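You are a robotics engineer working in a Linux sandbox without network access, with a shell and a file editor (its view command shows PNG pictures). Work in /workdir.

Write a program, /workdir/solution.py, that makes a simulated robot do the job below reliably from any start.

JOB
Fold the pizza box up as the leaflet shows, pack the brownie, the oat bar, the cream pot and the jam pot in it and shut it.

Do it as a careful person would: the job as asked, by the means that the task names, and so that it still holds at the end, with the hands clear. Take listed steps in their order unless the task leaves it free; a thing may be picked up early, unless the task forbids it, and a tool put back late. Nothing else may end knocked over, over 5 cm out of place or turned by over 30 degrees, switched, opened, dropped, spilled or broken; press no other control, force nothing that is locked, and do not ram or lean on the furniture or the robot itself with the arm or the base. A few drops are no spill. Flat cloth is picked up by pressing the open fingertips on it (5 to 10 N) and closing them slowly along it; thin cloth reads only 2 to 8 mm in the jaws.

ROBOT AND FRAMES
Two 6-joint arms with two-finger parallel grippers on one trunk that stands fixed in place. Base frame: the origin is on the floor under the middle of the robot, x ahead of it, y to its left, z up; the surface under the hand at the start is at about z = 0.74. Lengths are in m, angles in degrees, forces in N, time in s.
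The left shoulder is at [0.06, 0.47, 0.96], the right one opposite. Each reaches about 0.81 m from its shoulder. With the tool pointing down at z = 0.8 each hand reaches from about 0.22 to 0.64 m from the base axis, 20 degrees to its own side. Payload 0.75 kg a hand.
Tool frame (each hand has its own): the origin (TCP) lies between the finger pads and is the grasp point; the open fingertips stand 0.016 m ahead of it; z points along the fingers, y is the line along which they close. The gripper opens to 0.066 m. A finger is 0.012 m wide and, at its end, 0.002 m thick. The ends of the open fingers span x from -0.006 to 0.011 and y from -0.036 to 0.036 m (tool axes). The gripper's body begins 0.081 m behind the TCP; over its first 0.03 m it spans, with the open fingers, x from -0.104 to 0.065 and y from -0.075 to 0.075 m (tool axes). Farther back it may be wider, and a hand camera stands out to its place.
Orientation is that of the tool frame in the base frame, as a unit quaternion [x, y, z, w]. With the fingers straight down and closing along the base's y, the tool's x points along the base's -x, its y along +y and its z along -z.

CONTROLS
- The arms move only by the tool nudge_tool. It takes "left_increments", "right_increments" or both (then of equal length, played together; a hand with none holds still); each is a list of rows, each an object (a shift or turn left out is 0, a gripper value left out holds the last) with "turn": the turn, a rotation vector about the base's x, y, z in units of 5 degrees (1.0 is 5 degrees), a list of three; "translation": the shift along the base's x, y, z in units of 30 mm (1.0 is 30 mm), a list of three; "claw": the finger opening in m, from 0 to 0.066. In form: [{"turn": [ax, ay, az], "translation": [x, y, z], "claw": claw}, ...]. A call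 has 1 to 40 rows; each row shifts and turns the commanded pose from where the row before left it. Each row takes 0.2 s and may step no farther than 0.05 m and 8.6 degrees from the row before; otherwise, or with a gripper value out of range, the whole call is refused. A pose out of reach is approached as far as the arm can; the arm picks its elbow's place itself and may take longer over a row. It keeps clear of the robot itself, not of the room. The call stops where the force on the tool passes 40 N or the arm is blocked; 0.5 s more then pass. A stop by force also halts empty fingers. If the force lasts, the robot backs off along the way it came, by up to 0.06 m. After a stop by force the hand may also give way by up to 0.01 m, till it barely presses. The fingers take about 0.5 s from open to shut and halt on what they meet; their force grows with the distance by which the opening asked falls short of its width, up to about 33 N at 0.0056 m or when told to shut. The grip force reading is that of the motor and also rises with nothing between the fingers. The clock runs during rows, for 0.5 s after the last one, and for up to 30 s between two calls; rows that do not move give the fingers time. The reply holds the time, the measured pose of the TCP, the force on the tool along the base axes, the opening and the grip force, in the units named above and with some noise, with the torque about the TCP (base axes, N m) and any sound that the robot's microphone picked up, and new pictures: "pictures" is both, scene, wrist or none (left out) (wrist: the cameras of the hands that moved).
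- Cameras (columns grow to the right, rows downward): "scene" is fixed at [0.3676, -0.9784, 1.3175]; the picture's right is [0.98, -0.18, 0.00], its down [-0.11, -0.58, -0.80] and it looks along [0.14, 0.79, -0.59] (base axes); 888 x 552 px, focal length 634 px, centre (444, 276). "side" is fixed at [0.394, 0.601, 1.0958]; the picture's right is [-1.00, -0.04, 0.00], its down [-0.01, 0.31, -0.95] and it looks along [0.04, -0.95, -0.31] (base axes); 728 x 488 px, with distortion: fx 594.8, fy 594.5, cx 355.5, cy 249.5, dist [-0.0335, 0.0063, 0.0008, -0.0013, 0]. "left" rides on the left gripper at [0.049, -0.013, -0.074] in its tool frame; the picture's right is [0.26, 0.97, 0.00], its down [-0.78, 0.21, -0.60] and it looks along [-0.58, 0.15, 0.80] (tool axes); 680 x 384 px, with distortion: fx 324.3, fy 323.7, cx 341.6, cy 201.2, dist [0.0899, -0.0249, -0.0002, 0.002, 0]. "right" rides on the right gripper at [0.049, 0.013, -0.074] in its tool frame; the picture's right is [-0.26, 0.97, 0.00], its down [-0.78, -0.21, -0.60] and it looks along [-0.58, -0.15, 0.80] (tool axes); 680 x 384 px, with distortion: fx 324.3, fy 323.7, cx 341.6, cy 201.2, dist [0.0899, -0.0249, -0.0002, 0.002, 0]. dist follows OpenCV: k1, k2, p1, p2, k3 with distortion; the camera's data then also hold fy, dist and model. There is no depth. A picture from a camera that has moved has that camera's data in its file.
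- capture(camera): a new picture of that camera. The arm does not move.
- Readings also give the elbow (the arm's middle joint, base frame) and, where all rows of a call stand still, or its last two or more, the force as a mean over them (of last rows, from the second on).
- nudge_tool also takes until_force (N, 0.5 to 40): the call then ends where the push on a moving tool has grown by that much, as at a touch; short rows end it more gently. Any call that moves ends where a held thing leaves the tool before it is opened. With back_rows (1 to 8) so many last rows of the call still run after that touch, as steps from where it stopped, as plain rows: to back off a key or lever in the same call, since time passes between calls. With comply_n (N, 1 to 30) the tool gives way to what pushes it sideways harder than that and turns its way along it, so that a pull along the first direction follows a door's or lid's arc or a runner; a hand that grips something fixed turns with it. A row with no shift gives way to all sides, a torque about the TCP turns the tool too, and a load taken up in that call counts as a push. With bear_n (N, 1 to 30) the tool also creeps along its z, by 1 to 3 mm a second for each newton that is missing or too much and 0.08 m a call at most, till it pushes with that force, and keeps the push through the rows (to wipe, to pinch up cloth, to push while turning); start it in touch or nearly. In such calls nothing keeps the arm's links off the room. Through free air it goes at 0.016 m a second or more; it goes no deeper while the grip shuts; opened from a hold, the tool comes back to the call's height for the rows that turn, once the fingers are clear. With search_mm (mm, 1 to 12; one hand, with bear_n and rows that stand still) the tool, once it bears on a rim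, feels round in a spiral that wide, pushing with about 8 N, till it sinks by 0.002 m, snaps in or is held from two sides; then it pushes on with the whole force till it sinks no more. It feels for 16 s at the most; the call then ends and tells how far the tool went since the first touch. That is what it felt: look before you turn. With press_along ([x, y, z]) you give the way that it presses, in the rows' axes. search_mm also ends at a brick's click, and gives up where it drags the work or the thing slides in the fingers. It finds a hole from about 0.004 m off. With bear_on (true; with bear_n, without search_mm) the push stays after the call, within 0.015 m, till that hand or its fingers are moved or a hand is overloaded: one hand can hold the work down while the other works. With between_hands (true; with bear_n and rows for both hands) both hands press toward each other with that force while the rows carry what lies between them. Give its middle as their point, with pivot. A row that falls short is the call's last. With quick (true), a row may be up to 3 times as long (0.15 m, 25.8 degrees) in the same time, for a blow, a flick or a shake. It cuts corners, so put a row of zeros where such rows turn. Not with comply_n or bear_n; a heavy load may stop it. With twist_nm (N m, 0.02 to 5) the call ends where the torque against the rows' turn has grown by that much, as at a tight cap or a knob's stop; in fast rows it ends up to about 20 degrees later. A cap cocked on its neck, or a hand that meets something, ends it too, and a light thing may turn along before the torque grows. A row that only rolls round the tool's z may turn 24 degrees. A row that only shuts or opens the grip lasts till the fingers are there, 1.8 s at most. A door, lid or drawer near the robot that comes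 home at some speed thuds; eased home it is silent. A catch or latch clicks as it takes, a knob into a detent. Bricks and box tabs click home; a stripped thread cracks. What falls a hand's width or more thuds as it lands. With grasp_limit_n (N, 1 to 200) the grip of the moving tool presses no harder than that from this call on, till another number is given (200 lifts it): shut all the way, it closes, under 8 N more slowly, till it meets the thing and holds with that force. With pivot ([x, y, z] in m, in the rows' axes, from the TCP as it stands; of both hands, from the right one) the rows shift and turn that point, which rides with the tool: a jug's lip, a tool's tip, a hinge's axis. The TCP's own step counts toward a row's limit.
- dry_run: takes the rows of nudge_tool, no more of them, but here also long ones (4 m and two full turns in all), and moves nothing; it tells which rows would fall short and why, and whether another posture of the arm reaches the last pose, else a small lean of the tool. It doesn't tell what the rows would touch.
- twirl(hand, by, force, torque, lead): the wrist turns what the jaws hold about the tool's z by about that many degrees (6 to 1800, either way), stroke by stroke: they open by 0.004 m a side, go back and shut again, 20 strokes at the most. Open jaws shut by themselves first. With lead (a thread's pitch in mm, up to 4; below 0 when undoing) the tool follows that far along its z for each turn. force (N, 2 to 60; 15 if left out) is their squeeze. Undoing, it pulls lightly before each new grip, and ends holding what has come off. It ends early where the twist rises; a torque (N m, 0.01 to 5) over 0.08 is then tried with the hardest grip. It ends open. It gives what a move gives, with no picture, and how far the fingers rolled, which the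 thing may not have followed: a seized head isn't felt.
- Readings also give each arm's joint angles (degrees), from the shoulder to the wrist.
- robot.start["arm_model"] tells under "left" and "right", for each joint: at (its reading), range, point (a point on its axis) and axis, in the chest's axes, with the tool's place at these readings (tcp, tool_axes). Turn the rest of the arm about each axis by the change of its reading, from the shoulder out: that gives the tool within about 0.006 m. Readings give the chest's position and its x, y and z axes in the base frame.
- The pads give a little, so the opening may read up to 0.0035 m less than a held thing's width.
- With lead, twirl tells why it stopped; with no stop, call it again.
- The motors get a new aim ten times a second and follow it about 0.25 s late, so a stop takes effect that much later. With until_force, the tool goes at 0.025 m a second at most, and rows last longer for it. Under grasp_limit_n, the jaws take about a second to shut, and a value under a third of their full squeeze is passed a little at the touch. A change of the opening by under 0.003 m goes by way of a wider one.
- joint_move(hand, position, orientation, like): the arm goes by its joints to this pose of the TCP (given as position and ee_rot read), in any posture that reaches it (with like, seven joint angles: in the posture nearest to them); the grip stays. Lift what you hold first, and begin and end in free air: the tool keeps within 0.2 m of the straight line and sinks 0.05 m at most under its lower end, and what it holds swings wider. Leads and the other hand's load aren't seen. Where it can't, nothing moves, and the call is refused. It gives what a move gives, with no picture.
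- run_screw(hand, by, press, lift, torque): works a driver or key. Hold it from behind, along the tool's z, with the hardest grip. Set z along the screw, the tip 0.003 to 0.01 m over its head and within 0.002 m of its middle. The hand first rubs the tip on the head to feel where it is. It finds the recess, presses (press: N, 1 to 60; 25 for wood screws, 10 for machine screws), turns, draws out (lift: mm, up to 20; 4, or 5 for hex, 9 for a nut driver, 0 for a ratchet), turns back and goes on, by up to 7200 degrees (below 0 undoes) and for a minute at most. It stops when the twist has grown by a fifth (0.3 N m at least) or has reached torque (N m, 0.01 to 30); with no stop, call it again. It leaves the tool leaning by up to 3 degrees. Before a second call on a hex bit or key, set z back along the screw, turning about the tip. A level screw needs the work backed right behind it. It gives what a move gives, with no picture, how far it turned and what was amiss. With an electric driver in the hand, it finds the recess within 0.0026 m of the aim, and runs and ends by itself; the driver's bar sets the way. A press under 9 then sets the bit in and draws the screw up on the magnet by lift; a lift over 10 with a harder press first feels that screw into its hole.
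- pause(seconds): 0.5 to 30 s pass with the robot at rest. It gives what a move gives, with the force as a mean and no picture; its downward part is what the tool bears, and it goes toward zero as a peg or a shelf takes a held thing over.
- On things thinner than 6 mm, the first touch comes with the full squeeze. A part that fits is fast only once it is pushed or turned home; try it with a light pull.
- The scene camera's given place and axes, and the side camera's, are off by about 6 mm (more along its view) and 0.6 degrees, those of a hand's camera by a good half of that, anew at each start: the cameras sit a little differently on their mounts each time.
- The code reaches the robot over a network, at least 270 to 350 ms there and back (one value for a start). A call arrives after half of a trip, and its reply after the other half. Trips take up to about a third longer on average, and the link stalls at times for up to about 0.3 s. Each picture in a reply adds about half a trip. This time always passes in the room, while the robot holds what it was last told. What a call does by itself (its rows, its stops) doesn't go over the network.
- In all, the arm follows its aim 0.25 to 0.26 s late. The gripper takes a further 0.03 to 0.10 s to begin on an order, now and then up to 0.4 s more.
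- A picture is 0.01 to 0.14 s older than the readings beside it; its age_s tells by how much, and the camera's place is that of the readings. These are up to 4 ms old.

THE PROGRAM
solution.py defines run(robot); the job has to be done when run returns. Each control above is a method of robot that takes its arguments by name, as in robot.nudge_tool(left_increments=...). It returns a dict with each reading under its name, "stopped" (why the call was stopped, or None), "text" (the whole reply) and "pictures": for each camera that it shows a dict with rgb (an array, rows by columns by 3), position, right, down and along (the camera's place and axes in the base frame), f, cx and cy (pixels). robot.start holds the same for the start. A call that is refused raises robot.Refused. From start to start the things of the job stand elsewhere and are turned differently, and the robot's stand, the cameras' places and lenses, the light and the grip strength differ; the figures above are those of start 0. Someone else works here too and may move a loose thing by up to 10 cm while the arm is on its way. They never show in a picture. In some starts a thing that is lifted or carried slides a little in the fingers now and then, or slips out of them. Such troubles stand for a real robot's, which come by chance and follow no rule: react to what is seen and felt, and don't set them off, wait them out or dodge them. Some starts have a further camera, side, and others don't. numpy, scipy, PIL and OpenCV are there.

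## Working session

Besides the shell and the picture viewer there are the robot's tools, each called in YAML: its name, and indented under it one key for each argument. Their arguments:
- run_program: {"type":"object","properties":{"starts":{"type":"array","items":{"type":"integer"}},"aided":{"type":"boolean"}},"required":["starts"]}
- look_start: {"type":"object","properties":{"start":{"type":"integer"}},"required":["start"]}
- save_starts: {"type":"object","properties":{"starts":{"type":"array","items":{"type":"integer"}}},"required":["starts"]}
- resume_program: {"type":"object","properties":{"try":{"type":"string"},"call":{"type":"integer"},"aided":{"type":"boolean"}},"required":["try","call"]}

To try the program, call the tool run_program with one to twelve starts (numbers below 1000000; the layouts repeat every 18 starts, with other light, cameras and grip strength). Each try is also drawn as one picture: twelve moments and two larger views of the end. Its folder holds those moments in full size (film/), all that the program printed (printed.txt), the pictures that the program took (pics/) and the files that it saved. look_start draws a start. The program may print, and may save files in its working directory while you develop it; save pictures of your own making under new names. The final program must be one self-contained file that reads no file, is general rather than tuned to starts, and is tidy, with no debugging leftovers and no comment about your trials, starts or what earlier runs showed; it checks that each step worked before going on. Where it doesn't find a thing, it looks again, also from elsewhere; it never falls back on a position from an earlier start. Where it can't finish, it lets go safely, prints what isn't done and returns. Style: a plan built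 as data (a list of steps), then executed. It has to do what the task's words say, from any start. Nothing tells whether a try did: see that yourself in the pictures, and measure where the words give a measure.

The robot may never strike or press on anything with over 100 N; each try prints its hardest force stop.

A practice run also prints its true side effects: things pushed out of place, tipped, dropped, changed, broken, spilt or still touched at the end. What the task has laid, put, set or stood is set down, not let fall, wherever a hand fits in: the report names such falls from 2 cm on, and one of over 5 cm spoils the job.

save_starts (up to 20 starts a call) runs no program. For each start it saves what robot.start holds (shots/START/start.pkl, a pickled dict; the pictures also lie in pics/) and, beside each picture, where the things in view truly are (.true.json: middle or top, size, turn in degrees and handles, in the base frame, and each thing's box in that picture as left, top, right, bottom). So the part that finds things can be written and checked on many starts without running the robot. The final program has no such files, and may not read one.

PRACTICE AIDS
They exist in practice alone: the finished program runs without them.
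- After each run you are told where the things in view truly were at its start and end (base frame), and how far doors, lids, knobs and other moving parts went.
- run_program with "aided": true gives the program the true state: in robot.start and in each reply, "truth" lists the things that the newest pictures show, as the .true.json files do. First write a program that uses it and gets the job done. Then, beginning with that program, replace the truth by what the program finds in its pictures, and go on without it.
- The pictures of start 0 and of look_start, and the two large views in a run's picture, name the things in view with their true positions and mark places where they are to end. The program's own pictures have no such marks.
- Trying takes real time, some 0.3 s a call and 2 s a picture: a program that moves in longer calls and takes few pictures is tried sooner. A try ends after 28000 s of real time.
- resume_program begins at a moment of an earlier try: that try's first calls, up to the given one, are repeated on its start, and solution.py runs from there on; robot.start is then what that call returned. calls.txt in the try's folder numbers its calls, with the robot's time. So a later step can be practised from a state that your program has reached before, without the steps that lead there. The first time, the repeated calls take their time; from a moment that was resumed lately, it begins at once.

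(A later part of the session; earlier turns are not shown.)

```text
truly, parts that move: pizza box front wall turns from 90 (shut) to 0 (open) degrees: -0 at the start, -0.2 to 92.9 on the way, 89.3 at the end; pizza box wall top turns from 90 (shut) to 0 (open) degrees: 0 at the start, -0.1 to 112.4 on the way, 93.3 at the end; pizza box inner wall turns from 90 (shut) to 0 (open) degrees: 0 at the start, -1.2 to 108.8 on the way, 85.8 at the end; pizza box left front ear turns from 90 (shut) to 0 (open) degrees: -0 at the start, -21.3 to 130.6 on the way, 89.5 at the end; pizza box right front ear turns from 90 (shut) to 0 (open) degrees: -0 at the start, -27.9 to 137.3 on the way, 89.5 at the end; pizza box left side turns from 90 (shut) to 0 (open) degrees: 0 at the start, 0 to 143.6 on the way, 89.5 at the end; pizza box right side turns from 90 (shut) to 0 (open) degrees: 0 at the start, 0 to 146.5 on the way, 89.5 at the end; pizza box back wall turns from 90 (shut) to 0 (open) degrees: -0 at the start, -0.5 to 42.6 on the way, 39.6 at the end
TROUBLE 713 pack brownie the brownie does not come to lie flat
END BW=41 FW=89 IW=86 LBE=88 LFE=90 LW=90 LS=90 lid=13 LF=74 RBE=87 RFE=90 RW=97 RS=90 WT=93 box=[ 399. -198.  741.] -173.0 tilt=0

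start 87: the program ran to its end; ended at 1858 s after 905 calls; force stops 2, the hardest at 44 N; side effects: none; picture: runs/101_start87/film.png
truly, at the start (base frame, m): pizza box middle [0.36, -0.21, 0.741], turned 178.0 degrees; brownie middle [0.532, 0.143, 0.757], turned -94.0 degrees; pizza box inside top [0.36, -0.212, 0.743], turned 178.0 degrees; oat bar middle [0.516, 0.051, 0.755], turned -11.0 degrees; cream pot middle [0.423, 0.158, 0.755], turned -98.0 degrees; jam pot middle [0.41, 0.069, 0.755], turned -98.0 degrees; snack tray middle [0.471, 0.106, 0.742], turned -98.0 degrees; pizza box inner wall middle [0.366, -0.047, 0.741], turned to 0.0 degrees (shut 90.0, open 0.0); pizza box wall top middle [0.365, -0.072, 0.741], turned to 0.0 degrees (shut 90.0, open 0.0); pizza box front wall middle [0.364, -0.097, 0.741], turned to -0.0 degrees (shut 90.0, open 0.0); pizza box left side middle [0.468, -0.214, 0.741], turned to 0.0 degrees (shut 90.0, open 0.0); pizza box right side middle [0.252, -0.206, 0.741], turned to 0.0 degrees (shut 90.0, open 0.0); pizza box back wall middle [0.356, -0.323, 0.741], turned to -0.0 degrees (shut 90.0, open 0.0); pizza box right front ear middle [0.256, -0.091, 0.741], turned to -0.0 degrees (shut 90.0, open 0.0); pizza box left front ear middle [0.472, -0.098, 0.741], turned to -0.0 degrees (shut 90.0, open 0.0); pizza box left back ear middle [0.464, -0.326, 0.741], turned to 0.0 degrees (shut 90.0, open 0.0)
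truly, at the end (base frame, m): pizza box middle [0.402, -0.196, 0.741], turned -172.0 degrees; brownie middle [0.435, -0.234, 0.755], turned -83.0 degrees; pizza box inside top [0.403, -0.198, 0.743], turned -172.0 degrees; oat bar middle [0.429, -0.159, 0.753], turned 98.0 degrees; cream pot middle [0.365, -0.235, 0.753], turned 179.0 degrees; jam pot middle [0.366, -0.161, 0.753], turned -65.0 degrees; blue tea towel middle [0.35, 0.444, 0.767], its own corners [[0.409, 0.524, 0.75], [0.359, 0.477, 0.745], [0.268, 0.362, 0.746], [0.385, 0.455, 0.773]], 19% lying open; green napkin middle [0.485, 0.466, 0.76], its own corners [[0.501, 0.526, 0.745], [0.528, 0.443, 0.745], [0.465, 0.359, 0.751], [0.387, 0.5, 0.768]], 31% lying open; laundry tray middle [0.485, 0.47, 0.762], turned -90.0 degrees; pizza box right back ear middle [0.353, -0.292, 0.763], turned to 89.3 degrees (shut 90.0, open 0.0); pizza box back wall middle [0.415, -0.288, 0.763], turned to 87.2 degrees (shut 90.0, open 0.0); pizza box left back ear middle [0.476, -0.275, 0.763], turned to 89.3 degrees (shut 90.0, open 0.0); pizza box lid middle [0.403, -0.203, 0.782], turned to 94.2 degrees (shut 90.0, open 0.0); pizza box right lid wing middle [0.322, -0.212, 0.766], turned to 91.1 degrees (shut 90.0, open 0.0); pizza box right side middle [0.317, -0.208, 0.763], turned to 89.8 degrees (shut 90.0, open 0.0); yellow bar cloth middle [0.619, 0.452, 0.762], its own corners [[0.657, 0.558, 0.767], [0.632, 0.429, 0.745], [0.612, 0.33, 0.786], [0.533, 0.493, 0.77]], 33% lying open
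truly, parts that move: pizza box inner wall turns from 90 (shut) to 0 (open) degrees: 0 at the start, 0 to 107.7 on the way, 84.1 at the end; pizza box wall top turns from 90 (shut) to 0 (open) degrees: 0 at the start, -0.1 to 105.6 on the way, 94.9 at the end; pizza box front wall turns from 90 (shut) to 0 (open) degrees: -0 at the start, -0.6 to 94.9 on the way, 89.4 at the end; pizza box left side turns from 90 (shut) to 0 (open) degrees: 0 at the start, 0 to 147.1 on the way, 89.8 at the end; pizza box right side turns from 90 (shut) to 0 (open) degrees: 0 at the start, 0 to 146.5 on the way, 89.8 at the end; pizza box back wall turns from 90 (shut) to 0 (open) degrees: -0 at the start, -0.9 to 90 on the way, 87.2 at the end; pizza box right front ear turns from 90 (shut) to 0 (open) degrees: -0 at the start, -27.9 to 137.8 on the way, 89.5 at the end; pizza box left front ear turns from 90 (shut) to 0 (open) degrees: -0 at the start, -30.1 to 129.9 on the way, 89.5 at the end
MARK 903 shut_ t=1846
END BW=87 FW=89 IW=84 LBE=89 LFE=90 LW=90 LS=90 lid=94 LF=85 RBE=89 RFE=90 RW=91 RS=90 WT=95 box=[ 402. -196.  741.] -172.0 tilt=0

start 88: the program ran to its end; ended at 1155 s after 556 calls; force stops 0; side effects: none; picture: runs/101_start88/film.png
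truly, at the start (base frame, m): pizza box middle [0.453, -0.215, 0.741], turned 176.0 degrees; brownie middle [0.514, 0.201, 0.757], turned 171.0 degrees; pizza box inside top [0.453, -0.217, 0.743], turned 176.0 degrees; oat bar middle [0.424, 0.225, 0.755], turned -106.0 degrees; cream pot middle [0.539, 0.308, 0.755], turned 167.0 degrees; jam pot middle [0.452, 0.329, 0.755], turned 167.0 degrees; pizza box right front ear middle [0.354, -0.092, 0.741], turned to -0.0 degrees (shut 90.0, open 0.0); pizza box inner wall middle [0.465, -0.053, 0.741], turned to 0.0 degrees (shut 90.0, open 0.0); pizza box wall top middle [0.463, -0.078, 0.741], turned to -0.0 degrees (shut 90.0, open 0.0); pizza box front wall middle [0.461, -0.102, 0.741], turned to -0.0 degrees (shut 90.0, open 0.0); pizza box right side middle [0.345, -0.207, 0.741], turned to 0.0 degrees (shut 90.0, open 0.0); snack tray middle [0.483, 0.265, 0.742], turned 167.0 degrees; pizza box left front ear middle [0.569, -0.108, 0.741], turned to -0.0 degrees (shut 90.0, open 0.0); pizza box right back ear middle [0.337, -0.319, 0.741], turned to 0.0 degrees (shut 90.0, open 0.0); pizza box left side middle [0.561, -0.223, 0.741], turned to 0.0 degrees (shut 90.0, open 0.0); blue tea towel middle [0.4, 0.545, 0.767], its own corners [[0.459, 0.624, 0.75], [0.409, 0.577, 0.745], [0.317, 0.462, 0.746], [0.435, 0.555, 0.773]], 19% lying open
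truly, at the end (base frame, m): pizza box middle [0.39, -0.347, 0.742], turned -163.0 degrees; brownie middle [0.514, 0.201, 0.757], turned 171.0 degrees; pizza box inside top [0.39, -0.348, 0.743], turned -163.0 degrees; oat bar middle [0.424, 0.225, 0.755], turned -106.0 degrees; cream pot middle [0.539, 0.308, 0.755], turned 167.0 degrees; jam pot middle [0.452, 0.329, 0.755], turned 167.0 degrees; pizza box wall top middle [0.363, -0.262, 0.785], turned to 81.5 degrees (shut 90.0, open 0.0); pizza box right side middle [0.307, -0.373, 0.763], turned to 88.6 degrees (shut 90.0, open 0.0); blue tea towel middle [0.4, 0.545, 0.767], its own corners [[0.459, 0.624, 0.75], [0.409, 0.577, 0.745], [0.317, 0.462, 0.746], [0.435, 0.555, 0.773]], 19% lying open; pizza box right front ear middle [0.306, -0.28, 0.764], turned to 89.5 degrees (shut 90.0, open 0.0); pizza box inner wall middle [0.364, -0.266, 0.764], turned to 97.4 degrees (shut 90.0, open 0.0); pizza box front wall middle [0.362, -0.259, 0.763], turned to 89.4 degrees (shut 90.0, open 0.0); pizza box right back ear middle [0.357, -0.451, 0.763], turned to 86.9 degrees (shut 90.0, open 0.0); pizza box left front ear middle [0.42, -0.245, 0.764], turned to 89.5 degrees (shut 90.0, open 0.0); pizza box left side middle [0.473, -0.321, 0.763], turned to 88.6 degrees (shut 90.0, open 0.0); pizza box left back ear middle [0.476, -0.413, 0.763], turned to 88.6 degrees (shut 90.0, open 0.0)
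truly, parts that move: pizza box right front ear turns from 90 (shut) to 0 (open) degrees: -0 at the start, -27.9 to 135.2 on the way, 89.5 at the end; pizza box inner wall turns from 90 (shut) to 0 (open) degrees: 0 at the start, -1.2 to 108.7 on the way, 97.4 at the end; pizza box wall top turns from 90 (shut) to 0 (open) degrees: -0 at the start, -0 to 114 on the way, 81.5 at the end; pizza box front wall turns from 90 (shut) to 0 (open) degrees: -0 at the start, -0.2 to 93.3 on the way, 89.4 at the end; pizza box right side turns from 90 (shut) to 0 (open) degrees: 0 at the start, 0 to 146.5 on the way, 88.6 at the end; pizza box left front ear turns from 90 (shut) to 0 (open) degrees: -0 at the start, -16.7 to 129.7 on the way, 89.5 at the end; pizza box right back ear turns from 90 (shut) to 0 (open) degrees: 0 at the start, -27.9 to 147.8 on the way, 86.9 at the end; pizza box left side turns from 90 (shut) to 0 (open) degrees: 0 at the start, 0 to 142 on the way, 88.6 at the end
TROUBLE 555 set_s the box does not stay in its place
END FW=89 IW=97 LBE=89 LFE=90 LW=100 LS=89 LF=73 RBE=87 RFE=90 RW=96 RS=89 WT=82 box=[ 390. -347.  742.] -163.0 tilt=0

start 89: the program ran to its end; ended at 1827 s after 913 calls; force stops 1, the hardest at 40 N; side effects: none; picture: runs/101_start89/film.png
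truly, at the start (base frame, m): pizza box middle [0.421, -0.285, 0.741], turned 171.0 degrees; brownie middle [0.454, 0.102, 0.757], turned 85.0 degrees; pizza box inside top [0.421, -0.286, 0.743], turned 171.0 degrees; oat bar middle [0.472, 0.193, 0.755], turned 168.0 degrees; cream pot middle [0.563, 0.085, 0.755], turned 81.0 degrees; jam pot middle [0.577, 0.173, 0.755], turned 81.0 degrees; snack tray middle [0.515, 0.138, 0.742], turned 81.0 degrees; pizza box right front ear middle [0.332, -0.154, 0.741], turned to -0.0 degrees (shut 90.0, open 0.0); pizza box right side middle [0.314, -0.268, 0.741], turned to 0.0 degrees (shut 90.0, open 0.0); pizza box front wall middle [0.438, -0.173, 0.741], turned to -0.0 degrees (shut 90.0, open 0.0); pizza box wall top middle [0.442, -0.148, 0.741], turned to 0.0 degrees (shut 90.0, open 0.0); blue tea towel middle [0.4, 0.394, 0.767], its own corners [[0.459, 0.474, 0.75], [0.409, 0.427, 0.745], [0.318, 0.312, 0.746], [0.435, 0.405, 0.773]], 19% lying open; pizza box inner wall middle [0.446, -0.124, 0.741], turned to 0.0 degrees (shut 90.0, open 0.0); pizza box right back ear middle [0.297, -0.38, 0.741], turned to 0.0 degrees (shut 90.0, open 0.0); pizza box left front ear middle [0.545, -0.187, 0.741], turned to -0.0 degrees (shut 90.0, open 0.0); pizza box back wall middle [0.404, -0.397, 0.741], turned to -0.0 degrees (shut 90.0, open 0.0)
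truly, at the end (base frame, m): pizza box middle [0.406, -0.202, 0.741], turned -173.0 degrees; brownie middle [0.44, -0.235, 0.755], turned 7.0 degrees; pizza box inside top [0.407, -0.204, 0.743], turned -173.0 degrees; oat bar middle [0.432, -0.163, 0.753], turned 99.0 degrees; cream pot middle [0.369, -0.238, 0.753], turned -2.0 degrees; jam pot middle [0.373, -0.166, 0.753], turned 88.0 degrees; blue tea towel middle [0.4, 0.394, 0.767], its own corners [[0.459, 0.474, 0.75], [0.409, 0.427, 0.745], [0.318, 0.312, 0.746], [0.435, 0.405, 0.773]], 19% lying open; pizza box right back ear middle [0.356, -0.298, 0.763], turned to 89.3 degrees (shut 90.0, open 0.0); pizza box back wall middle [0.418, -0.294, 0.763], turned to 87.2 degrees (shut 90.0, open 0.0); green napkin middle [0.535, 0.416, 0.76], its own corners [[0.551, 0.476, 0.745], [0.578, 0.393, 0.745], [0.515, 0.309, 0.751], [0.437, 0.45, 0.768]], 31% lying open; laundry tray middle [0.535, 0.42, 0.762], turned -90.0 degrees; pizza box left back ear middle [0.479, -0.282, 0.763], turned to 89.3 degrees (shut 90.0, open 0.0); pizza box lid middle [0.407, -0.209, 0.782], turned to 94.6 degrees (shut 90.0, open 0.0); pizza box right lid wing middle [0.326, -0.217, 0.765], turned to 90.9 degrees (shut 90.0, open 0.0); pizza box right side middle [0.321, -0.213, 0.763], turned to 89.8 degrees (shut 90.0, open 0.0); pizza box left lid wing middle [0.488, -0.196, 0.765], turned to 90.3 degrees (shut 90.0, open 0.0)
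truly, parts that move: pizza box right front ear turns from 90 (shut) to 0 (open) degrees: -0 at the start, -27.8 to 142.8 on the way, 89.5 at the end; pizza box right side turns from 90 (shut) to 0 (open) degrees: 0 at the start, 0 to 146 on the way, 89.8 at the end; pizza box front wall turns from 90 (shut) to 0 (open) degrees: -0 at the start, -0.2 to 95.8 on the way, 89.4 at the end; pizza box wall top turns from 90 (shut) to 0 (open) degrees: 0 at the start, -0.1 to 114.2 on the way, 94.9 at the end; pizza box inner wall turns from 90 (shut) to 0 (open) degrees: 0 at the start, -1.2 to 109.9 on the way, 84.1 at the end; pizza box right back ear turns from 90 (shut) to 0 (open) degrees: 0 at the start, -27.7 to 146.9 on the way, 89.3 at the end; pizza box left front ear turns from 90 (shut) to 0 (open) degrees: -0 at the start, -25.2 to 131.2 on the way, 89.5 at the end; pizza box back wall turns from 90 (shut) to 0 (open) degrees: -0 at the start, -1.3 to 90.4 on the way, 87.2 at the end
MARK 911 shut_ t=1816
END BW=87 FW=89 IW=84 LBE=89 LFE=90 LW=90 LS=90 lid=95 LF=85 RBE=89 RFE=90 RW=91 RS=90 WT=95 box=[ 406. -202.  741.] -173.0 tilt=0

start 90: the program ran to its end; ended at 1854 s after 900 calls; force stops 1, the hardest at 40 N; side effects: none; picture: runs/101_start90/film.png
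truly, at the start (base frame, m): pizza box middle [0.462, -0.25, 0.741], turned 169.0 degrees; brownie middle [0.557, 0.09, 0.757], turned -98.0 degrees; pizza box inside top [0.462, -0.252, 0.743], turned 169.0 degrees; oat bar middle [0.535, 0.0, 0.755], turned -15.0 degrees; cream pot middle [0.449, 0.113, 0.755], turned -102.0 degrees; jam pot middle [0.431, 0.025, 0.755], turned -102.0 degrees; pizza box right front ear middle [0.378, -0.116, 0.741], turned to -0.0 degrees (shut 90.0, open 0.0); pizza box right side middle [0.356, -0.23, 0.741], turned to 0.0 degrees (shut 90.0, open 0.0); pizza box front wall middle [0.484, -0.139, 0.741], turned to -0.0 degrees (shut 90.0, open 0.0); pizza box right back ear middle [0.335, -0.34, 0.741], turned to 0.0 degrees (shut 90.0, open 0.0); pizza box wall top middle [0.488, -0.114, 0.741], turned to 0.0 degrees (shut 90.0, open 0.0); pizza box inner wall middle [0.493, -0.09, 0.741], turned to 0.0 degrees (shut 90.0, open 0.0); pizza box back wall middle [0.441, -0.361, 0.741], turned to -0.0 degrees (shut 90.0, open 0.0); snack tray middle [0.494, 0.057, 0.742], turned -102.0 degrees; pizza box left front ear middle [0.59, -0.157, 0.741], turned to -0.0 degrees (shut 90.0, open 0.0); pizza box left side middle [0.569, -0.27, 0.741], turned to 0.0 degrees (shut 90.0, open 0.0)
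truly, at the end (base frame, m): pizza box middle [0.405, -0.205, 0.741], turned -173.0 degrees; brownie middle [0.436, -0.242, 0.755], turned -173.0 degrees; pizza box inside top [0.405, -0.207, 0.743], turned -173.0 degrees; oat bar middle [0.43, -0.171, 0.753], turned -84.0 degrees; cream pot middle [0.37, -0.242, 0.753], turned -153.0 degrees; jam pot middle [0.369, -0.171, 0.753], turned -65.0 degrees; pizza box right back ear middle [0.353, -0.3, 0.763], turned to 89.3 degrees (shut 90.0, open 0.0); pizza box back wall middle [0.416, -0.297, 0.763], turned to 87.2 degrees (shut 90.0, open 0.0); pizza box left back ear middle [0.477, -0.285, 0.763], turned to 89.3 degrees (shut 90.0, open 0.0); pizza box lid middle [0.405, -0.212, 0.782], turned to 94.6 degrees (shut 90.0, open 0.0); pizza box right lid wing middle [0.325, -0.219, 0.765], turned to 92.9 degrees (shut 90.0, open 0.0); green napkin middle [0.585, 0.416, 0.76], its own corners [[0.601, 0.476, 0.745], [0.628, 0.393, 0.745], [0.565, 0.309, 0.751], [0.487, 0.45, 0.768]], 31% lying open; pizza box right side middle [0.319, -0.215, 0.763], turned to 89.4 degrees (shut 90.0, open 0.0); laundry tray middle [0.585, 0.42, 0.762], turned -90.0 degrees; pizza box left lid wing middle [0.486, -0.2, 0.765], turned to 90.7 degrees (shut 90.0, open 0.0); pizza box left side middle [0.491, -0.194, 0.763], turned to 89.4 degrees (shut 90.0, open 0.0)
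truly, parts that move: pizza box right front ear turns from 90 (shut) to 0 (open) degrees: -0 at the start, -25.9 to 141.5 on the way, 89.5 at the end; pizza box right side turns from 90 (shut) to 0 (open) degrees: 0 at the start, 0 to 145.3 on the way, 89.4 at the end; pizza box front wall turns from 90 (shut) to 0 (open) degrees: -0 at the start, -0.2 to 94.2 on the way, 89.3 at the end; pizza box right back ear turns from 90 (shut) to 0 (open) degrees: 0 at the start, -25.8 to 147.6 on the way, 89.3 at the end; pizza box wall top turns from 90 (shut) to 0 (open) degrees: 0 at the start, -0.1 to 105.1 on the way, 92.6 at the end; pizza box inner wall turns from 90 (shut) to 0 (open) degrees: 0 at the start, 0 to 109.6 on the way, 86.5 at the end; pizza box back wall turns from 90 (shut) to 0 (open) degrees: -0 at the start, -0.6 to 89.8 on the way, 87.2 at the end; pizza box left front ear turns from 90 (shut) to 0 (open) degrees: -0 at the start, -27.9 to 133 on the way, 89.5 at the end
MARK 898 shut_ t=1842
END BW=87 FW=89 IW=86 LBE=89 LFE=90 LW=91 LS=89 lid=95 LF=85 RBE=89 RFE=90 RW=93 RS=89 WT=93 box=[ 405. -205.  741.] -173.0 tilt=0

start 91: the program ran to its end; ended at 1514 s after 703 calls; force stops 1, the hardest at 40 N; side effects: none; picture: runs/101_start91/film.png
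truly, at the start (base frame, m): pizza box middle [0.468, -0.283, 0.741], turned 177.0 degrees; brownie middle [0.587, 0.092, 0.757], turned -138.0 degrees; pizza box inside top [0.468, -0.284, 0.743], turned 177.0 degrees; oat bar middle [0.512, 0.037, 0.755], turned -55.0 degrees; cream pot middle [0.52, 0.179, 0.755], turned -142.0 degrees; jam pot middle [0.449, 0.123, 0.755], turned -142.0 degrees; pizza box right front ear middle [0.366, -0.162, 0.741], turned to -0.0 degrees (shut 90.0, open 0.0); pizza box right side middle [0.36, -0.277, 0.741], turned to 0.0 degrees (shut 90.0, open 0.0); snack tray middle [0.518, 0.108, 0.742], turned -142.0 degrees; pizza box front wall middle [0.474, -0.169, 0.741], turned to -0.0 degrees (shut 90.0, open 0.0); pizza box wall top middle [0.475, -0.145, 0.741], turned to 0.0 degrees (shut 90.0, open 0.0); pizza box inner wall middle [0.477, -0.12, 0.741], turned to 0.0 degrees (shut 90.0, open 0.0); pizza box right back ear middle [0.354, -0.389, 0.741], turned to 0.0 degrees (shut 90.0, open 0.0); blue tea towel middle [0.4, 0.395, 0.767], its own corners [[0.459, 0.474, 0.75], [0.409, 0.427, 0.745], [0.318, 0.312, 0.746], [0.435, 0.405, 0.773]], 19% lying open; pizza box back wall middle [0.462, -0.396, 0.741], turned to -0.0 degrees (shut 90.0, open 0.0); pizza box left front ear middle [0.582, -0.173, 0.741], turned to -0.0 degrees (shut 90.0, open 0.0)
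truly, at the end (base frame, m): pizza box middle [0.399, -0.195, 0.741], turned -173.0 degrees; brownie middle [0.376, -0.005, 0.752], turned -147.0 degrees; pizza box inside top [0.399, -0.197, 0.743], turned -173.0 degrees; oat bar middle [0.512, 0.037, 0.755], turned -55.0 degrees; cream pot middle [0.52, 0.179, 0.755], turned -142.0 degrees; jam pot middle [0.449, 0.123, 0.755], turned -142.0 degrees; pizza box wall top middle [0.388, -0.108, 0.784], turned to 93.1 degrees (shut 90.0, open 0.0); pizza box front wall middle [0.388, -0.104, 0.763], turned to 89.3 degrees (shut 90.0, open 0.0); pizza box inner wall middle [0.388, -0.111, 0.763], turned to 86.0 degrees (shut 90.0, open 0.0); pizza box lid flap middle [0.424, -0.408, 0.924], turned to 72.5 degrees (shut 90.0, open 0.0); pizza box left front ear middle [0.447, -0.101, 0.763], turned to 89.5 degrees (shut 90.0, open 0.0); pizza box right front ear middle [0.329, -0.115, 0.763], turned to 89.5 degrees (shut 90.0, open 0.0); pizza box right lid wing middle [0.338, -0.367, 0.852], turned to 96.5 degrees (shut 90.0, open 0.0); snack tray middle [0.518, 0.108, 0.742], turned -142.0 degrees; pizza box lid middle [0.419, -0.369, 0.84], turned to 12.7 degrees (shut 90.0, open 0.0); pizza box left side middle [0.485, -0.185, 0.763], turned to 89.5 degrees (shut 90.0, open 0.0)
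truly, parts that move: pizza box right front ear turns from 90 (shut) to 0 (open) degrees: -0 at the start, -28.5 to 137.4 on the way, 89.5 at the end; pizza box right side turns from 90 (shut) to 0 (open) degrees: 0 at the start, 0 to 146.7 on the way, 89.5 at the end; pizza box front wall turns from 90 (shut) to 0 (open) degrees: -0 at the start, -0.2 to 94.6 on the way, 89.3 at the end; pizza box wall top turns from 90 (shut) to 0 (open) degrees: 0 at the start, 0 to 108.8 on the way, 93.1 at the end; pizza box inner wall turns from 90 (shut) to 0 (open) degrees: 0 at the start, 0 to 108.2 on the way, 86 at the end; pizza box right back ear turns from 90 (shut) to 0 (open) degrees: 0 at the start, -28.5 to 146.3 on the way, 86.7 at the end; pizza box back wall turns from 90 (shut) to 0 (open) degrees: -0 at the start, -0.5 to 42.7 on the way, 41.5 at the end; pizza box left front ear turns from 90 (shut) to 0 (open) degrees: -0 at the start, -19.1 to 130.7 on the way, 89.5 at the end
TROUBLE 702 pack brownie the brownie does not come to lie flat
END BW=42 FW=89 IW=86 LBE=87 LFE=90 LW=90 LS=90 lid=13 LF=72 RBE=87 RFE=90 RW=96 RS=90 WT=93 box=[ 399. -195.  741.] -173.0 tilt=0

start 92: the program ran to its end; ended at 1468 s after 707 calls; force stops 0; side effects: none; picture: runs/101_start92/film.png
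truly, at the start (base frame, m): pizza box middle [0.492, -0.311, 0.741], turned 145.0 degrees; brownie middle [0.452, 0.082, 0.757], turned 147.0 degrees; pizza box inside top [0.491, -0.313, 0.743], turned 145.0 degrees; oat bar middle [0.38, 0.141, 0.755], turned -130.0 degrees; cream pot middle [0.519, 0.17, 0.755], turned 143.0 degrees; jam pot middle [0.447, 0.224, 0.755], turned 143.0 degrees; pizza box right side middle [0.403, -0.249, 0.741], turned to 0.0 degrees (shut 90.0, open 0.0); pizza box right front ear middle [0.47, -0.155, 0.741], turned to -0.0 degrees (shut 90.0, open 0.0); pizza box right back ear middle [0.339, -0.342, 0.741], turned to 0.0 degrees (shut 90.0, open 0.0); snack tray middle [0.45, 0.153, 0.742], turned 143.0 degrees; pizza box front wall middle [0.557, -0.219, 0.741], turned to -0.0 degrees (shut 90.0, open 0.0); pizza box back wall middle [0.427, -0.404, 0.741], turned to -0.0 degrees (shut 90.0, open 0.0); pizza box wall top middle [0.571, -0.198, 0.741], turned to -0.0 degrees (shut 90.0, open 0.0); pizza box inner wall middle [0.585, -0.178, 0.741], turned to 0.0 degrees (shut 90.0, open 0.0); pizza box left side middle [0.58, -0.374, 0.741], turned to 0.0 degrees (shut 90.0, open 0.0); pizza box right lid wing middle [0.282, -0.438, 0.741], turned to 0.0 degrees (shut 90.0, open 0.0)
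truly, at the end (base frame, m): pizza box middle [0.402, -0.205, 0.742], turned -173.0 degrees; brownie middle [0.434, -0.24, 0.755], turned -174.0 degrees; pizza box inside top [0.403, -0.207, 0.743], turned -173.0 degrees; oat bar middle [0.345, 0.001, 0.75], turned -70.0 degrees; cream pot middle [0.519, 0.17, 0.755], turned 143.0 degrees; jam pot middle [0.447, 0.224, 0.755], turned 143.0 degrees; pizza box wall top middle [0.392, -0.117, 0.784], turned to 95.1 degrees (shut 90.0, open 0.0); pizza box inner wall middle [0.393, -0.121, 0.763], turned to 83.9 degrees (shut 90.0, open 0.0); pizza box front wall middle [0.392, -0.114, 0.763], turned to 89.3 degrees (shut 90.0, open 0.0); pizza box right front ear middle [0.333, -0.124, 0.763], turned to 89.5 degrees (shut 90.0, open 0.0); pizza box left front ear middle [0.451, -0.11, 0.763], turned to 89.5 degrees (shut 90.0, open 0.0); pizza box right side middle [0.316, -0.215, 0.763], turned to 89.8 degrees (shut 90.0, open 0.0); blue tea towel middle [0.4, 0.444, 0.767], its own corners [[0.459, 0.524, 0.75], [0.409, 0.477, 0.745], [0.318, 0.362, 0.746], [0.435, 0.455, 0.773]], 19% lying open; pizza box left side middle [0.488, -0.195, 0.763], turned to 89.8 degrees (shut 90.0, open 0.0); pizza box right lid wing middle [0.342, -0.377, 0.851], turned to 96.2 degrees (shut 90.0, open 0.0); pizza box left lid wing middle [0.503, -0.359, 0.851], turned to 90.3 degrees (shut 90.0, open 0.0)
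truly, parts that move: pizza box right side turns from 90 (shut) to 0 (open) degrees: 0 at the start, 0 to 145.1 on the way, 89.8 at the end; pizza box right front ear turns from 90 (shut) to 0 (open) degrees: -0 at the start, -25.3 to 137.6 on the way, 89.5 at the end; pizza box right back ear turns from 90 (shut) to 0 (open) degrees: 0 at the start, -25.2 to 147.5 on the way, 87.5 at the end; pizza box front wall turns from 90 (shut) to 0 (open) degrees: -0 at the start, -0.2 to 92.3 on the way, 89.3 at the end; pizza box back wall turns from 90 (shut) to 0 (open) degrees: -0 at the start, -0.6 to 42.7 on the way, 40.6 at the end; pizza box wall top turns from 90 (shut) to 0 (open) degrees: -0 at the start, -0 to 110.5 on the way, 95.1 at the end; pizza box inner wall turns from 90 (shut) to 0 (open) degrees: 0 at the start, -1 to 109.6 on the way, 83.9 at the end; pizza box left side turns from 90 (shut) to 0 (open) degrees: 0 at the start, 0 to 142.3 on the way, 89.8 at the end
TROUBLE 706 pack oat bar the oat bar is out of reach
END BW=41 FW=89 IW=84 LBE=90 LFE=90 LW=90 LS=90 lid=13 LF=65 RBE=88 RFE=90 RW=96 RS=90 WT=95 box=[ 402. -205.  742.] -173.0 tilt=0

start 93: the program ran to its end; ended at 1790 s after 887 calls; force stops 1, the hardest at 40 N; side effects: none; picture: runs/101_start93/film.png
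truly, at the start (base frame, m): pizza box middle [0.446, -0.155, 0.741], turned -164.0 degrees; brownie middle [0.643, 0.189, 0.757], turned -143.0 degrees; pizza box inside top [0.447, -0.156, 0.743], turned -164.0 degrees; oat bar middle [0.564, 0.14, 0.755], turned -60.0 degrees; cream pot middle [0.582, 0.281, 0.755], turned -147.0 degrees; jam pot middle [0.507, 0.231, 0.755], turned -147.0 degrees; pizza box right side middle [0.342, -0.185, 0.741], turned to 0.0 degrees (shut 90.0, open 0.0); pizza box front wall middle [0.415, -0.046, 0.741], turned to -0.0 degrees (shut 90.0, open 0.0); pizza box right front ear middle [0.31, -0.074, 0.741], turned to -0.0 degrees (shut 90.0, open 0.0); pizza box wall top middle [0.408, -0.022, 0.741], turned to 0.0 degrees (shut 90.0, open 0.0); pizza box back wall middle [0.478, -0.264, 0.741], turned to -0.0 degrees (shut 90.0, open 0.0); pizza box right back ear middle [0.374, -0.293, 0.741], turned to 0.0 degrees (shut 90.0, open 0.0); pizza box inner wall middle [0.401, 0.001, 0.741], turned to 0.0 degrees (shut 90.0, open 0.0); pizza box left side middle [0.55, -0.125, 0.741], turned to 0.0 degrees (shut 90.0, open 0.0); pizza box left front ear middle [0.518, -0.014, 0.741], turned to -0.0 degrees (shut 90.0, open 0.0); pizza box left back ear middle [0.581, -0.233, 0.741], turned to 0.0 degrees (shut 90.0, open 0.0)
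truly, at the end (base frame, m): pizza box middle [0.402, -0.2, 0.741], turned -172.0 degrees; brownie middle [0.436, -0.238, 0.755], turned -82.0 degrees; pizza box inside top [0.402, -0.202, 0.743], turned -172.0 degrees; oat bar middle [0.426, -0.16, 0.753], turned -83.0 degrees; cream pot middle [0.367, -0.237, 0.753], turned 131.0 degrees; jam pot middle [0.366, -0.161, 0.753], turned 131.0 degrees; blue tea towel middle [0.4, 0.494, 0.767], its own corners [[0.459, 0.574, 0.75], [0.409, 0.527, 0.745], [0.318, 0.412, 0.746], [0.435, 0.505, 0.773]], 19% lying open; pizza box right back ear middle [0.352, -0.296, 0.763], turned to 89.8 degrees (shut 90.0, open 0.0); green napkin middle [0.535, 0.516, 0.76], its own corners [[0.551, 0.576, 0.745], [0.578, 0.493, 0.745], [0.515, 0.409, 0.751], [0.437, 0.55, 0.768]], 31% lying open; pizza box back wall middle [0.415, -0.292, 0.763], turned to 87.6 degrees (shut 90.0, open 0.0); laundry tray middle [0.535, 0.52, 0.762], turned -90.0 degrees; pizza box left back ear middle [0.476, -0.279, 0.763], turned to 89.8 degrees (shut 90.0, open 0.0); pizza box right lid wing middle [0.323, -0.216, 0.765], turned to 95.1 degrees (shut 90.0, open 0.0); pizza box lid middle [0.403, -0.207, 0.782], turned to 94.3 degrees (shut 90.0, open 0.0); pizza box right side middle [0.316, -0.212, 0.763], turned to 89.4 degrees (shut 90.0, open 0.0); pizza box left lid wing middle [0.484, -0.193, 0.765], turned to 90.3 degrees (shut 90.0, open 0.0)
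truly, parts that move: pizza box right side turns from 90 (shut) to 0 (open) degrees: 0 at the start, 0 to 147.2 on the way, 89.4 at the end; pizza box front wall turns from 90 (shut) to 0 (open) degrees: -0 at the start, -0.2 to 93.9 on the way, 89.3 at the end; pizza box right front ear turns from 90 (shut) to 0 (open) degrees: -0 at the start, -30.5 to 134.7 on the way, 89.5 at the end; pizza box wall top turns from 90 (shut) to 0 (open) degrees: 0 at the start, 0 to 109.6 on the way, 91.6 at the end; pizza box back wall turns from 90 (shut) to 0 (open) degrees: -0 at the start, -0.9 to 90.6 on the way, 87.6 at the end; pizza box right back ear turns from 90 (shut) to 0 (open) degrees: 0 at the start, -30.5 to 146.8 on the way, 89.8 at the end; pizza box inner wall turns from 90 (shut) to 0 (open) degrees: 0 at the start, 0 to 108.6 on the way, 87.5 at the end; pizza box left side turns from 90 (shut) to 0 (open) degrees: 0 at the start, 0 to 143.7 on the way, 89.4 at the end
MARK 885 shut_ t=1779
END BW=88 FW=89 IW=88 LBE=90 LFE=90 LW=90 LS=89 lid=94 LF=85 RBE=90 RFE=90 RW=95 RS=89 WT=92 box=[ 402. -200.  741.] -172.0 tilt=0

start 94: the program ran to its end; ended at 1654 s after 805 calls; force stops 0; side effects: none; picture: runs/101_start94/film.png
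truly, at the start (base frame, m): pizza box middle [0.397, -0.193, 0.741], turned -155.0 degrees; brownie middle [0.51, 0.228, 0.757], turned -92.0 degrees; pizza box inside top [0.397, -0.194, 0.743], turned -155.0 degrees; oat bar middle [0.497, 0.136, 0.755], turned -9.0 degrees; cream pot middle [0.401, 0.241, 0.755], turned -96.0 degrees; jam pot middle [0.391, 0.151, 0.755], turned -96.0 degrees; pizza box wall top middle [0.339, -0.067, 0.741], turned to -0.0 degrees (shut 90.0, open 0.0); pizza box inner wall middle [0.329, -0.045, 0.741], turned to 0.0 degrees (shut 90.0, open 0.0); pizza box front wall middle [0.35, -0.09, 0.741], turned to -0.0 degrees (shut 90.0, open 0.0); pizza box left front ear middle [0.447, -0.043, 0.741], turned to -0.0 degrees (shut 90.0, open 0.0); pizza box right front ear middle [0.25, -0.133, 0.741], turned to -0.0 degrees (shut 90.0, open 0.0); pizza box left side middle [0.495, -0.148, 0.741], turned to 0.0 degrees (shut 90.0, open 0.0); pizza box right side middle [0.298, -0.238, 0.741], turned to 0.0 degrees (shut 90.0, open 0.0); snack tray middle [0.45, 0.19, 0.742], turned -96.0 degrees; pizza box back wall middle [0.444, -0.296, 0.741], turned to -0.0 degrees (shut 90.0, open 0.0); pizza box left back ear middle [0.541, -0.251, 0.741], turned to 0.0 degrees (shut 90.0, open 0.0)
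truly, at the end (base frame, m): pizza box middle [0.399, -0.205, 0.741], turned -173.0 degrees; brownie middle [0.433, -0.239, 0.755], turned -83.0 degrees; pizza box inside top [0.4, -0.207, 0.743], turned -173.0 degrees; oat bar middle [0.426, -0.166, 0.753], turned -83.0 degrees; cream pot middle [0.401, 0.241, 0.755], turned -96.0 degrees; jam pot middle [0.343, -0.057, 0.75], turned 145.0 degrees; pizza box wall top middle [0.388, -0.117, 0.784], turned to 94.6 degrees (shut 90.0, open 0.0); pizza box right front ear middle [0.329, -0.125, 0.763], turned to 89.5 degrees (shut 90.0, open 0.0); pizza box front wall middle [0.388, -0.114, 0.763], turned to 89.4 degrees (shut 90.0, open 0.0); pizza box inner wall middle [0.389, -0.121, 0.763], turned to 84.4 degrees (shut 90.0, open 0.0); pizza box left front ear middle [0.447, -0.11, 0.763], turned to 89.5 degrees (shut 90.0, open 0.0); pizza box right side middle [0.314, -0.216, 0.763], turned to 89.7 degrees (shut 90.0, open 0.0); pizza box left side middle [0.485, -0.194, 0.763], turned to 89.7 degrees (shut 90.0, open 0.0); pizza box right back ear middle [0.349, -0.302, 0.763], turned to 87.0 degrees (shut 90.0, open 0.0); blue tea towel middle [0.35, 0.444, 0.767], its own corners [[0.409, 0.524, 0.75], [0.359, 0.477, 0.745], [0.268, 0.362, 0.746], [0.385, 0.455, 0.773]], 19% lying open; pizza box left back ear middle [0.472, -0.285, 0.763], turned to 88.4 degrees (shut 90.0, open 0.0)
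truly, parts that move: pizza box wall top turns from 90 (shut) to 0 (open) degrees: -0 at the start, -0 to 110.8 on the way, 94.6 at the end; pizza box inner wall turns from 90 (shut) to 0 (open) degrees: 0 at the start, -0.8 to 109.3 on the way, 84.4 at the end; pizza box front wall turns from 90 (shut) to 0 (open) degrees: -0 at the start, -0.2 to 94.3 on the way, 89.4 at the end; pizza box left front ear turns from 90 (shut) to 0 (open) degrees: -0 at the start, -19.7 to 132 on the way, 89.5 at the end; pizza box right front ear turns from 90 (shut) to 0 (open) degrees: -0 at the start, -29 to 135.5 on the way, 89.5 at the end; pizza box left side turns from 90 (shut) to 0 (open) degrees: 0 at the start, 0 to 143.1 on the way, 89.7 at the end; pizza box right side turns from 90 (shut) to 0 (open) degrees: 0 at the start, 0 to 146.9 on the way, 89.7 at the end; pizza box back wall turns from 90 (shut) to 0 (open) degrees: -0 at the start, -0.7 to 42.5 on the way, 40.4 at the end
TROUBLE 804 pack jam pot the jam pot does not come to lie flat
END BW=40 FW=89 IW=84 LBE=88 LFE=90 LW=90 LS=90 lid=12 LF=72 RBE=87 RFE=90 RW=97 RS=90 WT=95 box=[ 399. -205.  741.] -173.0 tilt=0

start 95: the program ran to its end; ended at 1708 s after 861 calls; force stops 0; side effects: none; picture: runs/101_start95/film.png
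truly, at the start (base frame, m): pizza box middle [0.423, -0.178, 0.741], turned 151.0 degrees; brownie middle [0.442, 0.25, 0.757], turned 4.0 degrees; pizza box inside top [0.422, -0.179, 0.743], turned 151.0 degrees; oat bar middle [0.535, 0.247, 0.755], turned 87.0 degrees; cream pot middle [0.443, 0.14, 0.755], turned 0.0 degrees; jam pot middle [0.533, 0.14, 0.755], turned 0.0 degrees; pizza box right side middle [0.328, -0.125, 0.741], turned to 0.0 degrees (shut 90.0, open 0.0); pizza box right front ear middle [0.385, -0.024, 0.741], turned to 0.0 degrees (shut 90.0, open 0.0); pizza box front wall middle [0.478, -0.079, 0.741], turned to -0.0 degrees (shut 90.0, open 0.0); pizza box wall top middle [0.49, -0.057, 0.741], turned to -0.0 degrees (shut 90.0, open 0.0); snack tray middle [0.487, 0.195, 0.742], turned 0.0 degrees; pizza box inner wall middle [0.502, -0.036, 0.741], turned to 0.0 degrees (shut 90.0, open 0.0); pizza box right back ear middle [0.274, -0.223, 0.741], turned to 0.0 degrees (shut 90.0, open 0.0); pizza box back wall middle [0.367, -0.276, 0.741], turned to -0.0 degrees (shut 90.0, open 0.0); pizza box left side middle [0.517, -0.23, 0.741], turned to 0.0 degrees (shut 90.0, open 0.0); pizza box left front ear middle [0.573, -0.13, 0.741], turned to -0.0 degrees (shut 90.0, open 0.0)
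truly, at the end (base frame, m): pizza box middle [0.394, -0.201, 0.742], turned -172.0 degrees; brownie middle [0.429, -0.238, 0.755], turned 8.0 degrees; pizza box inside top [0.394, -0.202, 0.743], turned -172.0 degrees; oat bar middle [0.331, -0.053, 0.75], turned 54.0 degrees; cream pot middle [0.443, 0.14, 0.755], turned 0.0 degrees; jam pot middle [0.533, 0.14, 0.755], turned 0.0 degrees; pizza box wall top middle [0.381, -0.113, 0.784], turned to 95.0 degrees (shut 90.0, open 0.0); pizza box right front ear middle [0.323, -0.122, 0.763], turned to 89.5 degrees (shut 90.0, open 0.0); pizza box front wall middle [0.381, -0.11, 0.763], turned to 89.4 degrees (shut 90.0, open 0.0); pizza box inner wall middle [0.382, -0.117, 0.763], turned to 84.0 degrees (shut 90.0, open 0.0); pizza box left front ear middle [0.44, -0.105, 0.763], turned to 89.5 degrees (shut 90.0, open 0.0); pizza box right side middle [0.309, -0.213, 0.763], turned to 89.8 degrees (shut 90.0, open 0.0); pizza box left side middle [0.48, -0.188, 0.763], turned to 89.8 degrees (shut 90.0, open 0.0); blue tea towel middle [0.4, 0.545, 0.767], its own corners [[0.459, 0.624, 0.75], [0.409, 0.577, 0.745], [0.317, 0.462, 0.746], [0.435, 0.555, 0.773]], 19% lying open; pizza box right back ear middle [0.346, -0.298, 0.763], turned to 87.1 degrees (shut 90.0, open 0.0); pizza box left back ear middle [0.469, -0.28, 0.763], turned to 87.9 degrees (shut 90.0, open 0.0)
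truly, parts that move: pizza box right side turns from 90 (shut) to 0 (open) degrees: 0 at the start, 0 to 144.3 on the way, 89.8 at the end; pizza box right front ear turns from 90 (shut) to 0 (open) degrees: 0 at the start, -23.4 to 136.2 on the way, 89.5 at the end; pizza box front wall turns from 90 (shut) to 0 (open) degrees: -0 at the start, -0.2 to 94.9 on the way, 89.4 at the end; pizza box wall top turns from 90 (shut) to 0 (open) degrees: -0 at the start, -0 to 114.9 on the way, 95 at the end; pizza box inner wall turns from 90 (shut) to 0 (open) degrees: 0 at the start, -1.1 to 108.6 on the way, 84 at the end; pizza box right back ear turns from 90 (shut) to 0 (open) degrees: 0 at the start, -23.3 to 147.1 on the way, 87.1 at the end; pizza box back wall turns from 90 (shut) to 0 (open) degrees: -0 at the start, -1.2 to 42.7 on the way, 41.1 at the end; pizza box left side turns from 90 (shut) to 0 (open) degrees: 0 at the start, 0 to 145.1 on the way, 89.8 at the end
TROUBLE 860 pack oat bar the oat bar does not come to lie flat
END BW=42 FW=89 IW=84 LBE=88 LFE=90 LW=90 LS=90 lid=13 LF=74 RBE=87 RFE=90 RW=93 RS=90 WT=95 box=[ 394. -201.  742.] -172.0 tilt=0
```

```bash
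cd /workdir/runs; for s in 84 86 91 92 94 95; do echo == $s; grep -A200 DROPPED 101_start$s/dev.log | grep -v "  see" | head -16 | cut -c1-170; done
```

```text
== 84
DROPPED 762 [ 50.3 -98.7  82.2]
  NOTCARRIED 764 True
  spot 770 pack jam pot r jam pot 100 0.89 [336. -47. 745.] e=[-4.1 -4.1] eyaw=-13 z=750 tilt=180 inbox=[  57. -168.]
  spot 770 pack jam pot r jam pot 100 1.24 [337. -56. 745.] e=[ -3.1 -13.1] eyaw=-13 z=750 tilt=180 inbox=[  56. -159.]
  spot 770 pack jam pot r jam pot 100 1.21 [344. -59. 745.] e=[  3.9 -16.1] eyaw=-13 z=750 tilt=180 inbox=[  50. -155.]
  make_out 0.85 [-0.03, 0.1, 0.99]
  FLAT False 770 jam pot (array([338.2, -51.5, 752.5]), 6) (array([340., -43., 750.]), 180, -47.0)
  carry 774 right jam pot tilt 0 room 71 t=1565
  spot 794 pack jam pot r jam pot 100 1.25 [339. -47. 745.] e=[-3.5 -2. ] eyaw=-2 z=750 tilt=180 inbox=[  54. -167.]
  spot 794 pack jam pot r jam pot 100 1.26 [339. -54. 745.] e=[-3.5 -9. ] eyaw=-2 z=750 tilt=180 inbox=[  55. -160.]
  spot 794 pack jam pot r jam pot 100 1.28 [347. -57. 745.] e=[  4.5 -12. ] eyaw=-2 z=750 tilt=180 inbox=[  47. -157.]
  make_out 0.87 [-0.03, 0.0, 1.0]
  FLAT False 794 jam pot (array([341. , -52.7, 751.1]), 2) (array([342., -45., 750.]), 180, -88.0)
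  carry 798 right jam pot tilt 0 room 32 t=1614
  spot 816 pack jam pot r jam pot 100 1.25 [338. -48. 745.] e=[-3.8 -1.1] eyaw=8 z=750 tilt=180 inbox=[  54. -166.]
  spot 816 pack jam pot r jam pot 100 1.28 [338. -56. 745.] e=[-3.8 -9.1] eyaw=8 z=750 tilt=180 inbox=[  55. -158.]
== 86
DROPPED 627 [ 14.8 -44.8  81.9]
  NOTCARRIED 629 True
  spot 635 pack brownie r brownie 100 0.74 [ 382. -153.  746.] e=[1.5 1.5] eyaw=1 z=755 tilt=0 inbox=[ 14. -50.]
  spot 635 pack brownie r brownie 100 0.71 [ 382. -160.  746.] e=[ 1.5 -5.5] eyaw=0 z=755 tilt=0 inbox=[ 15. -43.]
  spot 635 pack brownie r brownie 100 0.78 [ 386. -162.  746.] e=[ 5.5 -7.5] eyaw=0 z=755 tilt=0 inbox=[ 11. -40.]
  make_out 0.55 [0.01, 0.68, 0.73]
  FLAT False 635 brownie (array([ 384.2, -157.8,  767.3]), 43) (array([ 381., -155.,  755.]), 0, -24.0)
  carry 639 right brownie tilt 0 room -2 t=1337
  spot 660 pack brownie r brownie 100 0.78 [342. -53. 746.] e=[0.7 1.1] eyaw=1 z=752 tilt=0 inbox=[  43. -154.]
  spot 660 pack brownie r brownie 100 0.71 [342. -60. 746.] e=[ 0.7 -5.9] eyaw=-1 z=752 tilt=0 inbox=[  44. -147.]
  spot 660 pack brownie r brownie 100 0.84 [348. -61. 746.] e=[ 6.7 -6.9] eyaw=-1 z=752 tilt=0 inbox=[  38. -146.]
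  make_out 0.59 [-0.17, 0.21, 0.96]
  FLAT False 660 brownie (array([348.1, -54.1, 762. ]), 16) (array([341., -54., 752.]), 0, -3.0)
  carry 664 right brownie tilt 0 room 12 t=1387
  spot 684 pack brownie r brownie 100 0.78 [336. -55. 746.] e=[0.1 2.2] eyaw=-2 z=752 tilt=0 inbox=[  49. -153.]
  spot 684 pack brownie r brownie 100 0.73 [335. -61. 746.] e=[-0.9 -3.8] eyaw=-2 z=752 tilt=0 inbox=[  51. -147.]
== 91
== 92
DROPPED 683 [  33.  -117.8   80.4]
  NOTCARRIED 685 True
  spot 691 pack oat bar r oat bar 100 1.17 [355. -84. 745.] e=[ 2.8 -0.9] eyaw=5 z=772 tilt=42 inbox=[  35. -125.]
  spot 691 pack oat bar r oat bar 100 0.68 [358. -79. 745.] e=[5.8 4.1] eyaw=18 z=772 tilt=42 inbox=[  32. -130.]
  spot 691 pack oat bar r oat bar 100 0.62 [348. -69. 745.] e=[-4.2 14.1] eyaw=-2 z=772 tilt=42 inbox=[  41. -141.]
  make_out 0.80 [-0.64, 0.0, 0.77]
  FLAT False 691 oat bar (array([351.2, -79.4, 771.6]), 39) (array([352., -83., 772.]), 42, -67.0)
  carry 694 right oat bar tilt 0 room 26 t=1435
  NOTCARRIED 700 True
  spot 706 pack oat bar r oat bar 100 0.43 [342.   3. 745.] e=[-2.5  2.1] eyaw=-1 z=750 tilt=0 inbox=[  38. -213.]
  spot 706 pack oat bar r oat bar 100 0.76 [343.  -5. 745.] e=[-1.5 -5.9] eyaw=-1 z=750 tilt=0 inbox=[  38. -205.]
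  spot 706 pack oat bar r oat bar 100 1.03 [349.  -5. 745.] e=[ 4.5 -5.9] eyaw=-1 z=750 tilt=0 inbox=[  32. -204.]
  make_out 0.66 [0.0, 0.0, 1.0]
  FLAT False 706 oat bar (array([346.2,   3.5, 750. ]), 0) (array([345.,   1., 750.]), 0, -70.0)
TROUBLE 706 pack oat bar the oat bar is out of reach
END BW=41 FW=89 IW=84 LBE=90 LFE=90 LW=90 LS=90 lid=13 LF=65 RBE=88 RFE=90 RW=96 RS=90 WT=95 box=[ 402. -205.  742.] -173.0 tilt=0
== 94
DROPPED 713 [  45.5 -100.9   83.5]
  NOTCARRIED 715 True
  spot 721 pack jam pot r jam pot 100 1.20 [330. -54. 745.] e=[-5.2  5.6] eyaw=-3 z=750 tilt=180 inbox=[  51. -156.]
  spot 721 pack jam pot r jam pot 100 1.24 [330. -64. 745.] e=[-5.2 -4.4] eyaw=-3 z=750 tilt=180 inbox=[  52. -146.]
  spot 721 pack jam pot r jam pot 100 1.25 [340. -66. 745.] e=[ 4.8 -6.4] eyaw=-3 z=750 tilt=180 inbox=[  42. -143.]
  make_out 0.82 [-0.13, -0.04, 0.99]
  FLAT False 721 jam pot (array([331.4, -59.4, 753.4]), 8) (array([335., -60., 750.]), 180, 123.0)
  carry 725 right jam pot tilt 0 room 62 t=1494
  spot 744 pack jam pot r jam pot 100 1.28 [337. -49. 745.] e=[-5.5  7.9] eyaw=-4 z=750 tilt=180 inbox=[  42. -160.]
  spot 744 pack jam pot r jam pot 100 1.25 [337. -59. 745.] e=[-5.5 -2.1] eyaw=-4 z=750 tilt=180 inbox=[  44. -150.]
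  spot 744 pack jam pot r jam pot 100 1.28 [347. -61. 745.] e=[ 4.5 -4.1] eyaw=-4 z=750 tilt=180 inbox=[  34. -147.]
  make_out 0.83 [-0.03, 0.0, 1.0]
  FLAT False 744 jam pot (array([340. , -56.7, 751.5]), 2) (array([343., -57., 750.]), 180, 64.0)
  carry 746 right jam pot tilt 0 room 18 t=1538
  spot 765 pack jam pot r jam pot 100 1.27 [336. -50. 745.] e=[-6.5  7.2] eyaw=6 z=750 tilt=180 inbox=[  44. -160.]
  spot 765 pack jam pot r jam pot 100 1.26 [337. -60. 745.] e=[-5.5 -2.8] eyaw=6 z=750 tilt=180 inbox=[  44. -150.]
== 95
DROPPED 765 [  30.7 -113.3   82.9]
  NOTCARRIED 767 True
  spot 773 pack oat bar r oat bar 100 1.14 [359. -95. 746.] e=[12.1 -9.2] eyaw=5 z=775 tilt=48 inbox=[  30. -114.]
  spot 773 pack oat bar r oat bar 100 0.60 [360. -87. 746.] e=[13.1 -1.2] eyaw=31 z=775 tilt=48 inbox=[  28. -122.]
  spot 773 pack oat bar r oat bar 100 0.50 [346. -74. 746.] e=[-0.9 11.8] eyaw=-2 z=775 tilt=48 inbox=[  40. -137.]
  make_out 0.82 [-0.76, 0.01, 0.65]
  FLAT False 773 oat bar (array([353.2, -88.4, 776. ]), 50) (array([347., -86., 775.]), 48, 115.0)
  carry 775 right oat bar tilt 0 room 17 t=1538
  spot 795 pack oat bar r oat bar 100 0.99 [329. -53. 746.] e=[ 2.5 -1.1] eyaw=0 z=750 tilt=0 inbox=[  55. -160.]
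  spot 795 pack oat bar r oat bar 100 0.85 [331. -58. 746.] e=[ 4.5 -6.1] eyaw=0 z=750 tilt=0 inbox=[  54. -154.]
  spot 795 pack oat bar r oat bar 100 0.94 [335. -60. 746.] e=[ 8.5 -8.1] eyaw=0 z=750 tilt=0 inbox=[  50. -152.]
  make_out 0.78 [0.0, -0.1, 1.0]
  FLAT False 795 oat bar (array([332.8, -55.3, 752.5]), 5) (array([326., -52., 750.]), 0, 15.0)
  carry 799 right oat bar tilt 0 room 16 t=1590
  spot 819 pack oat bar r oat bar 100 0.97 [337. -52. 746.] e=[ 4.  -0.1] eyaw=-1 z=750 tilt=0 inbox=[  46. -160.]
  spot 819 pack oat bar r oat bar 100 0.87 [338. -58. 746.] e=[ 5.  -6.1] eyaw=-1 z=750 tilt=0 inbox=[  46. -153.]
```

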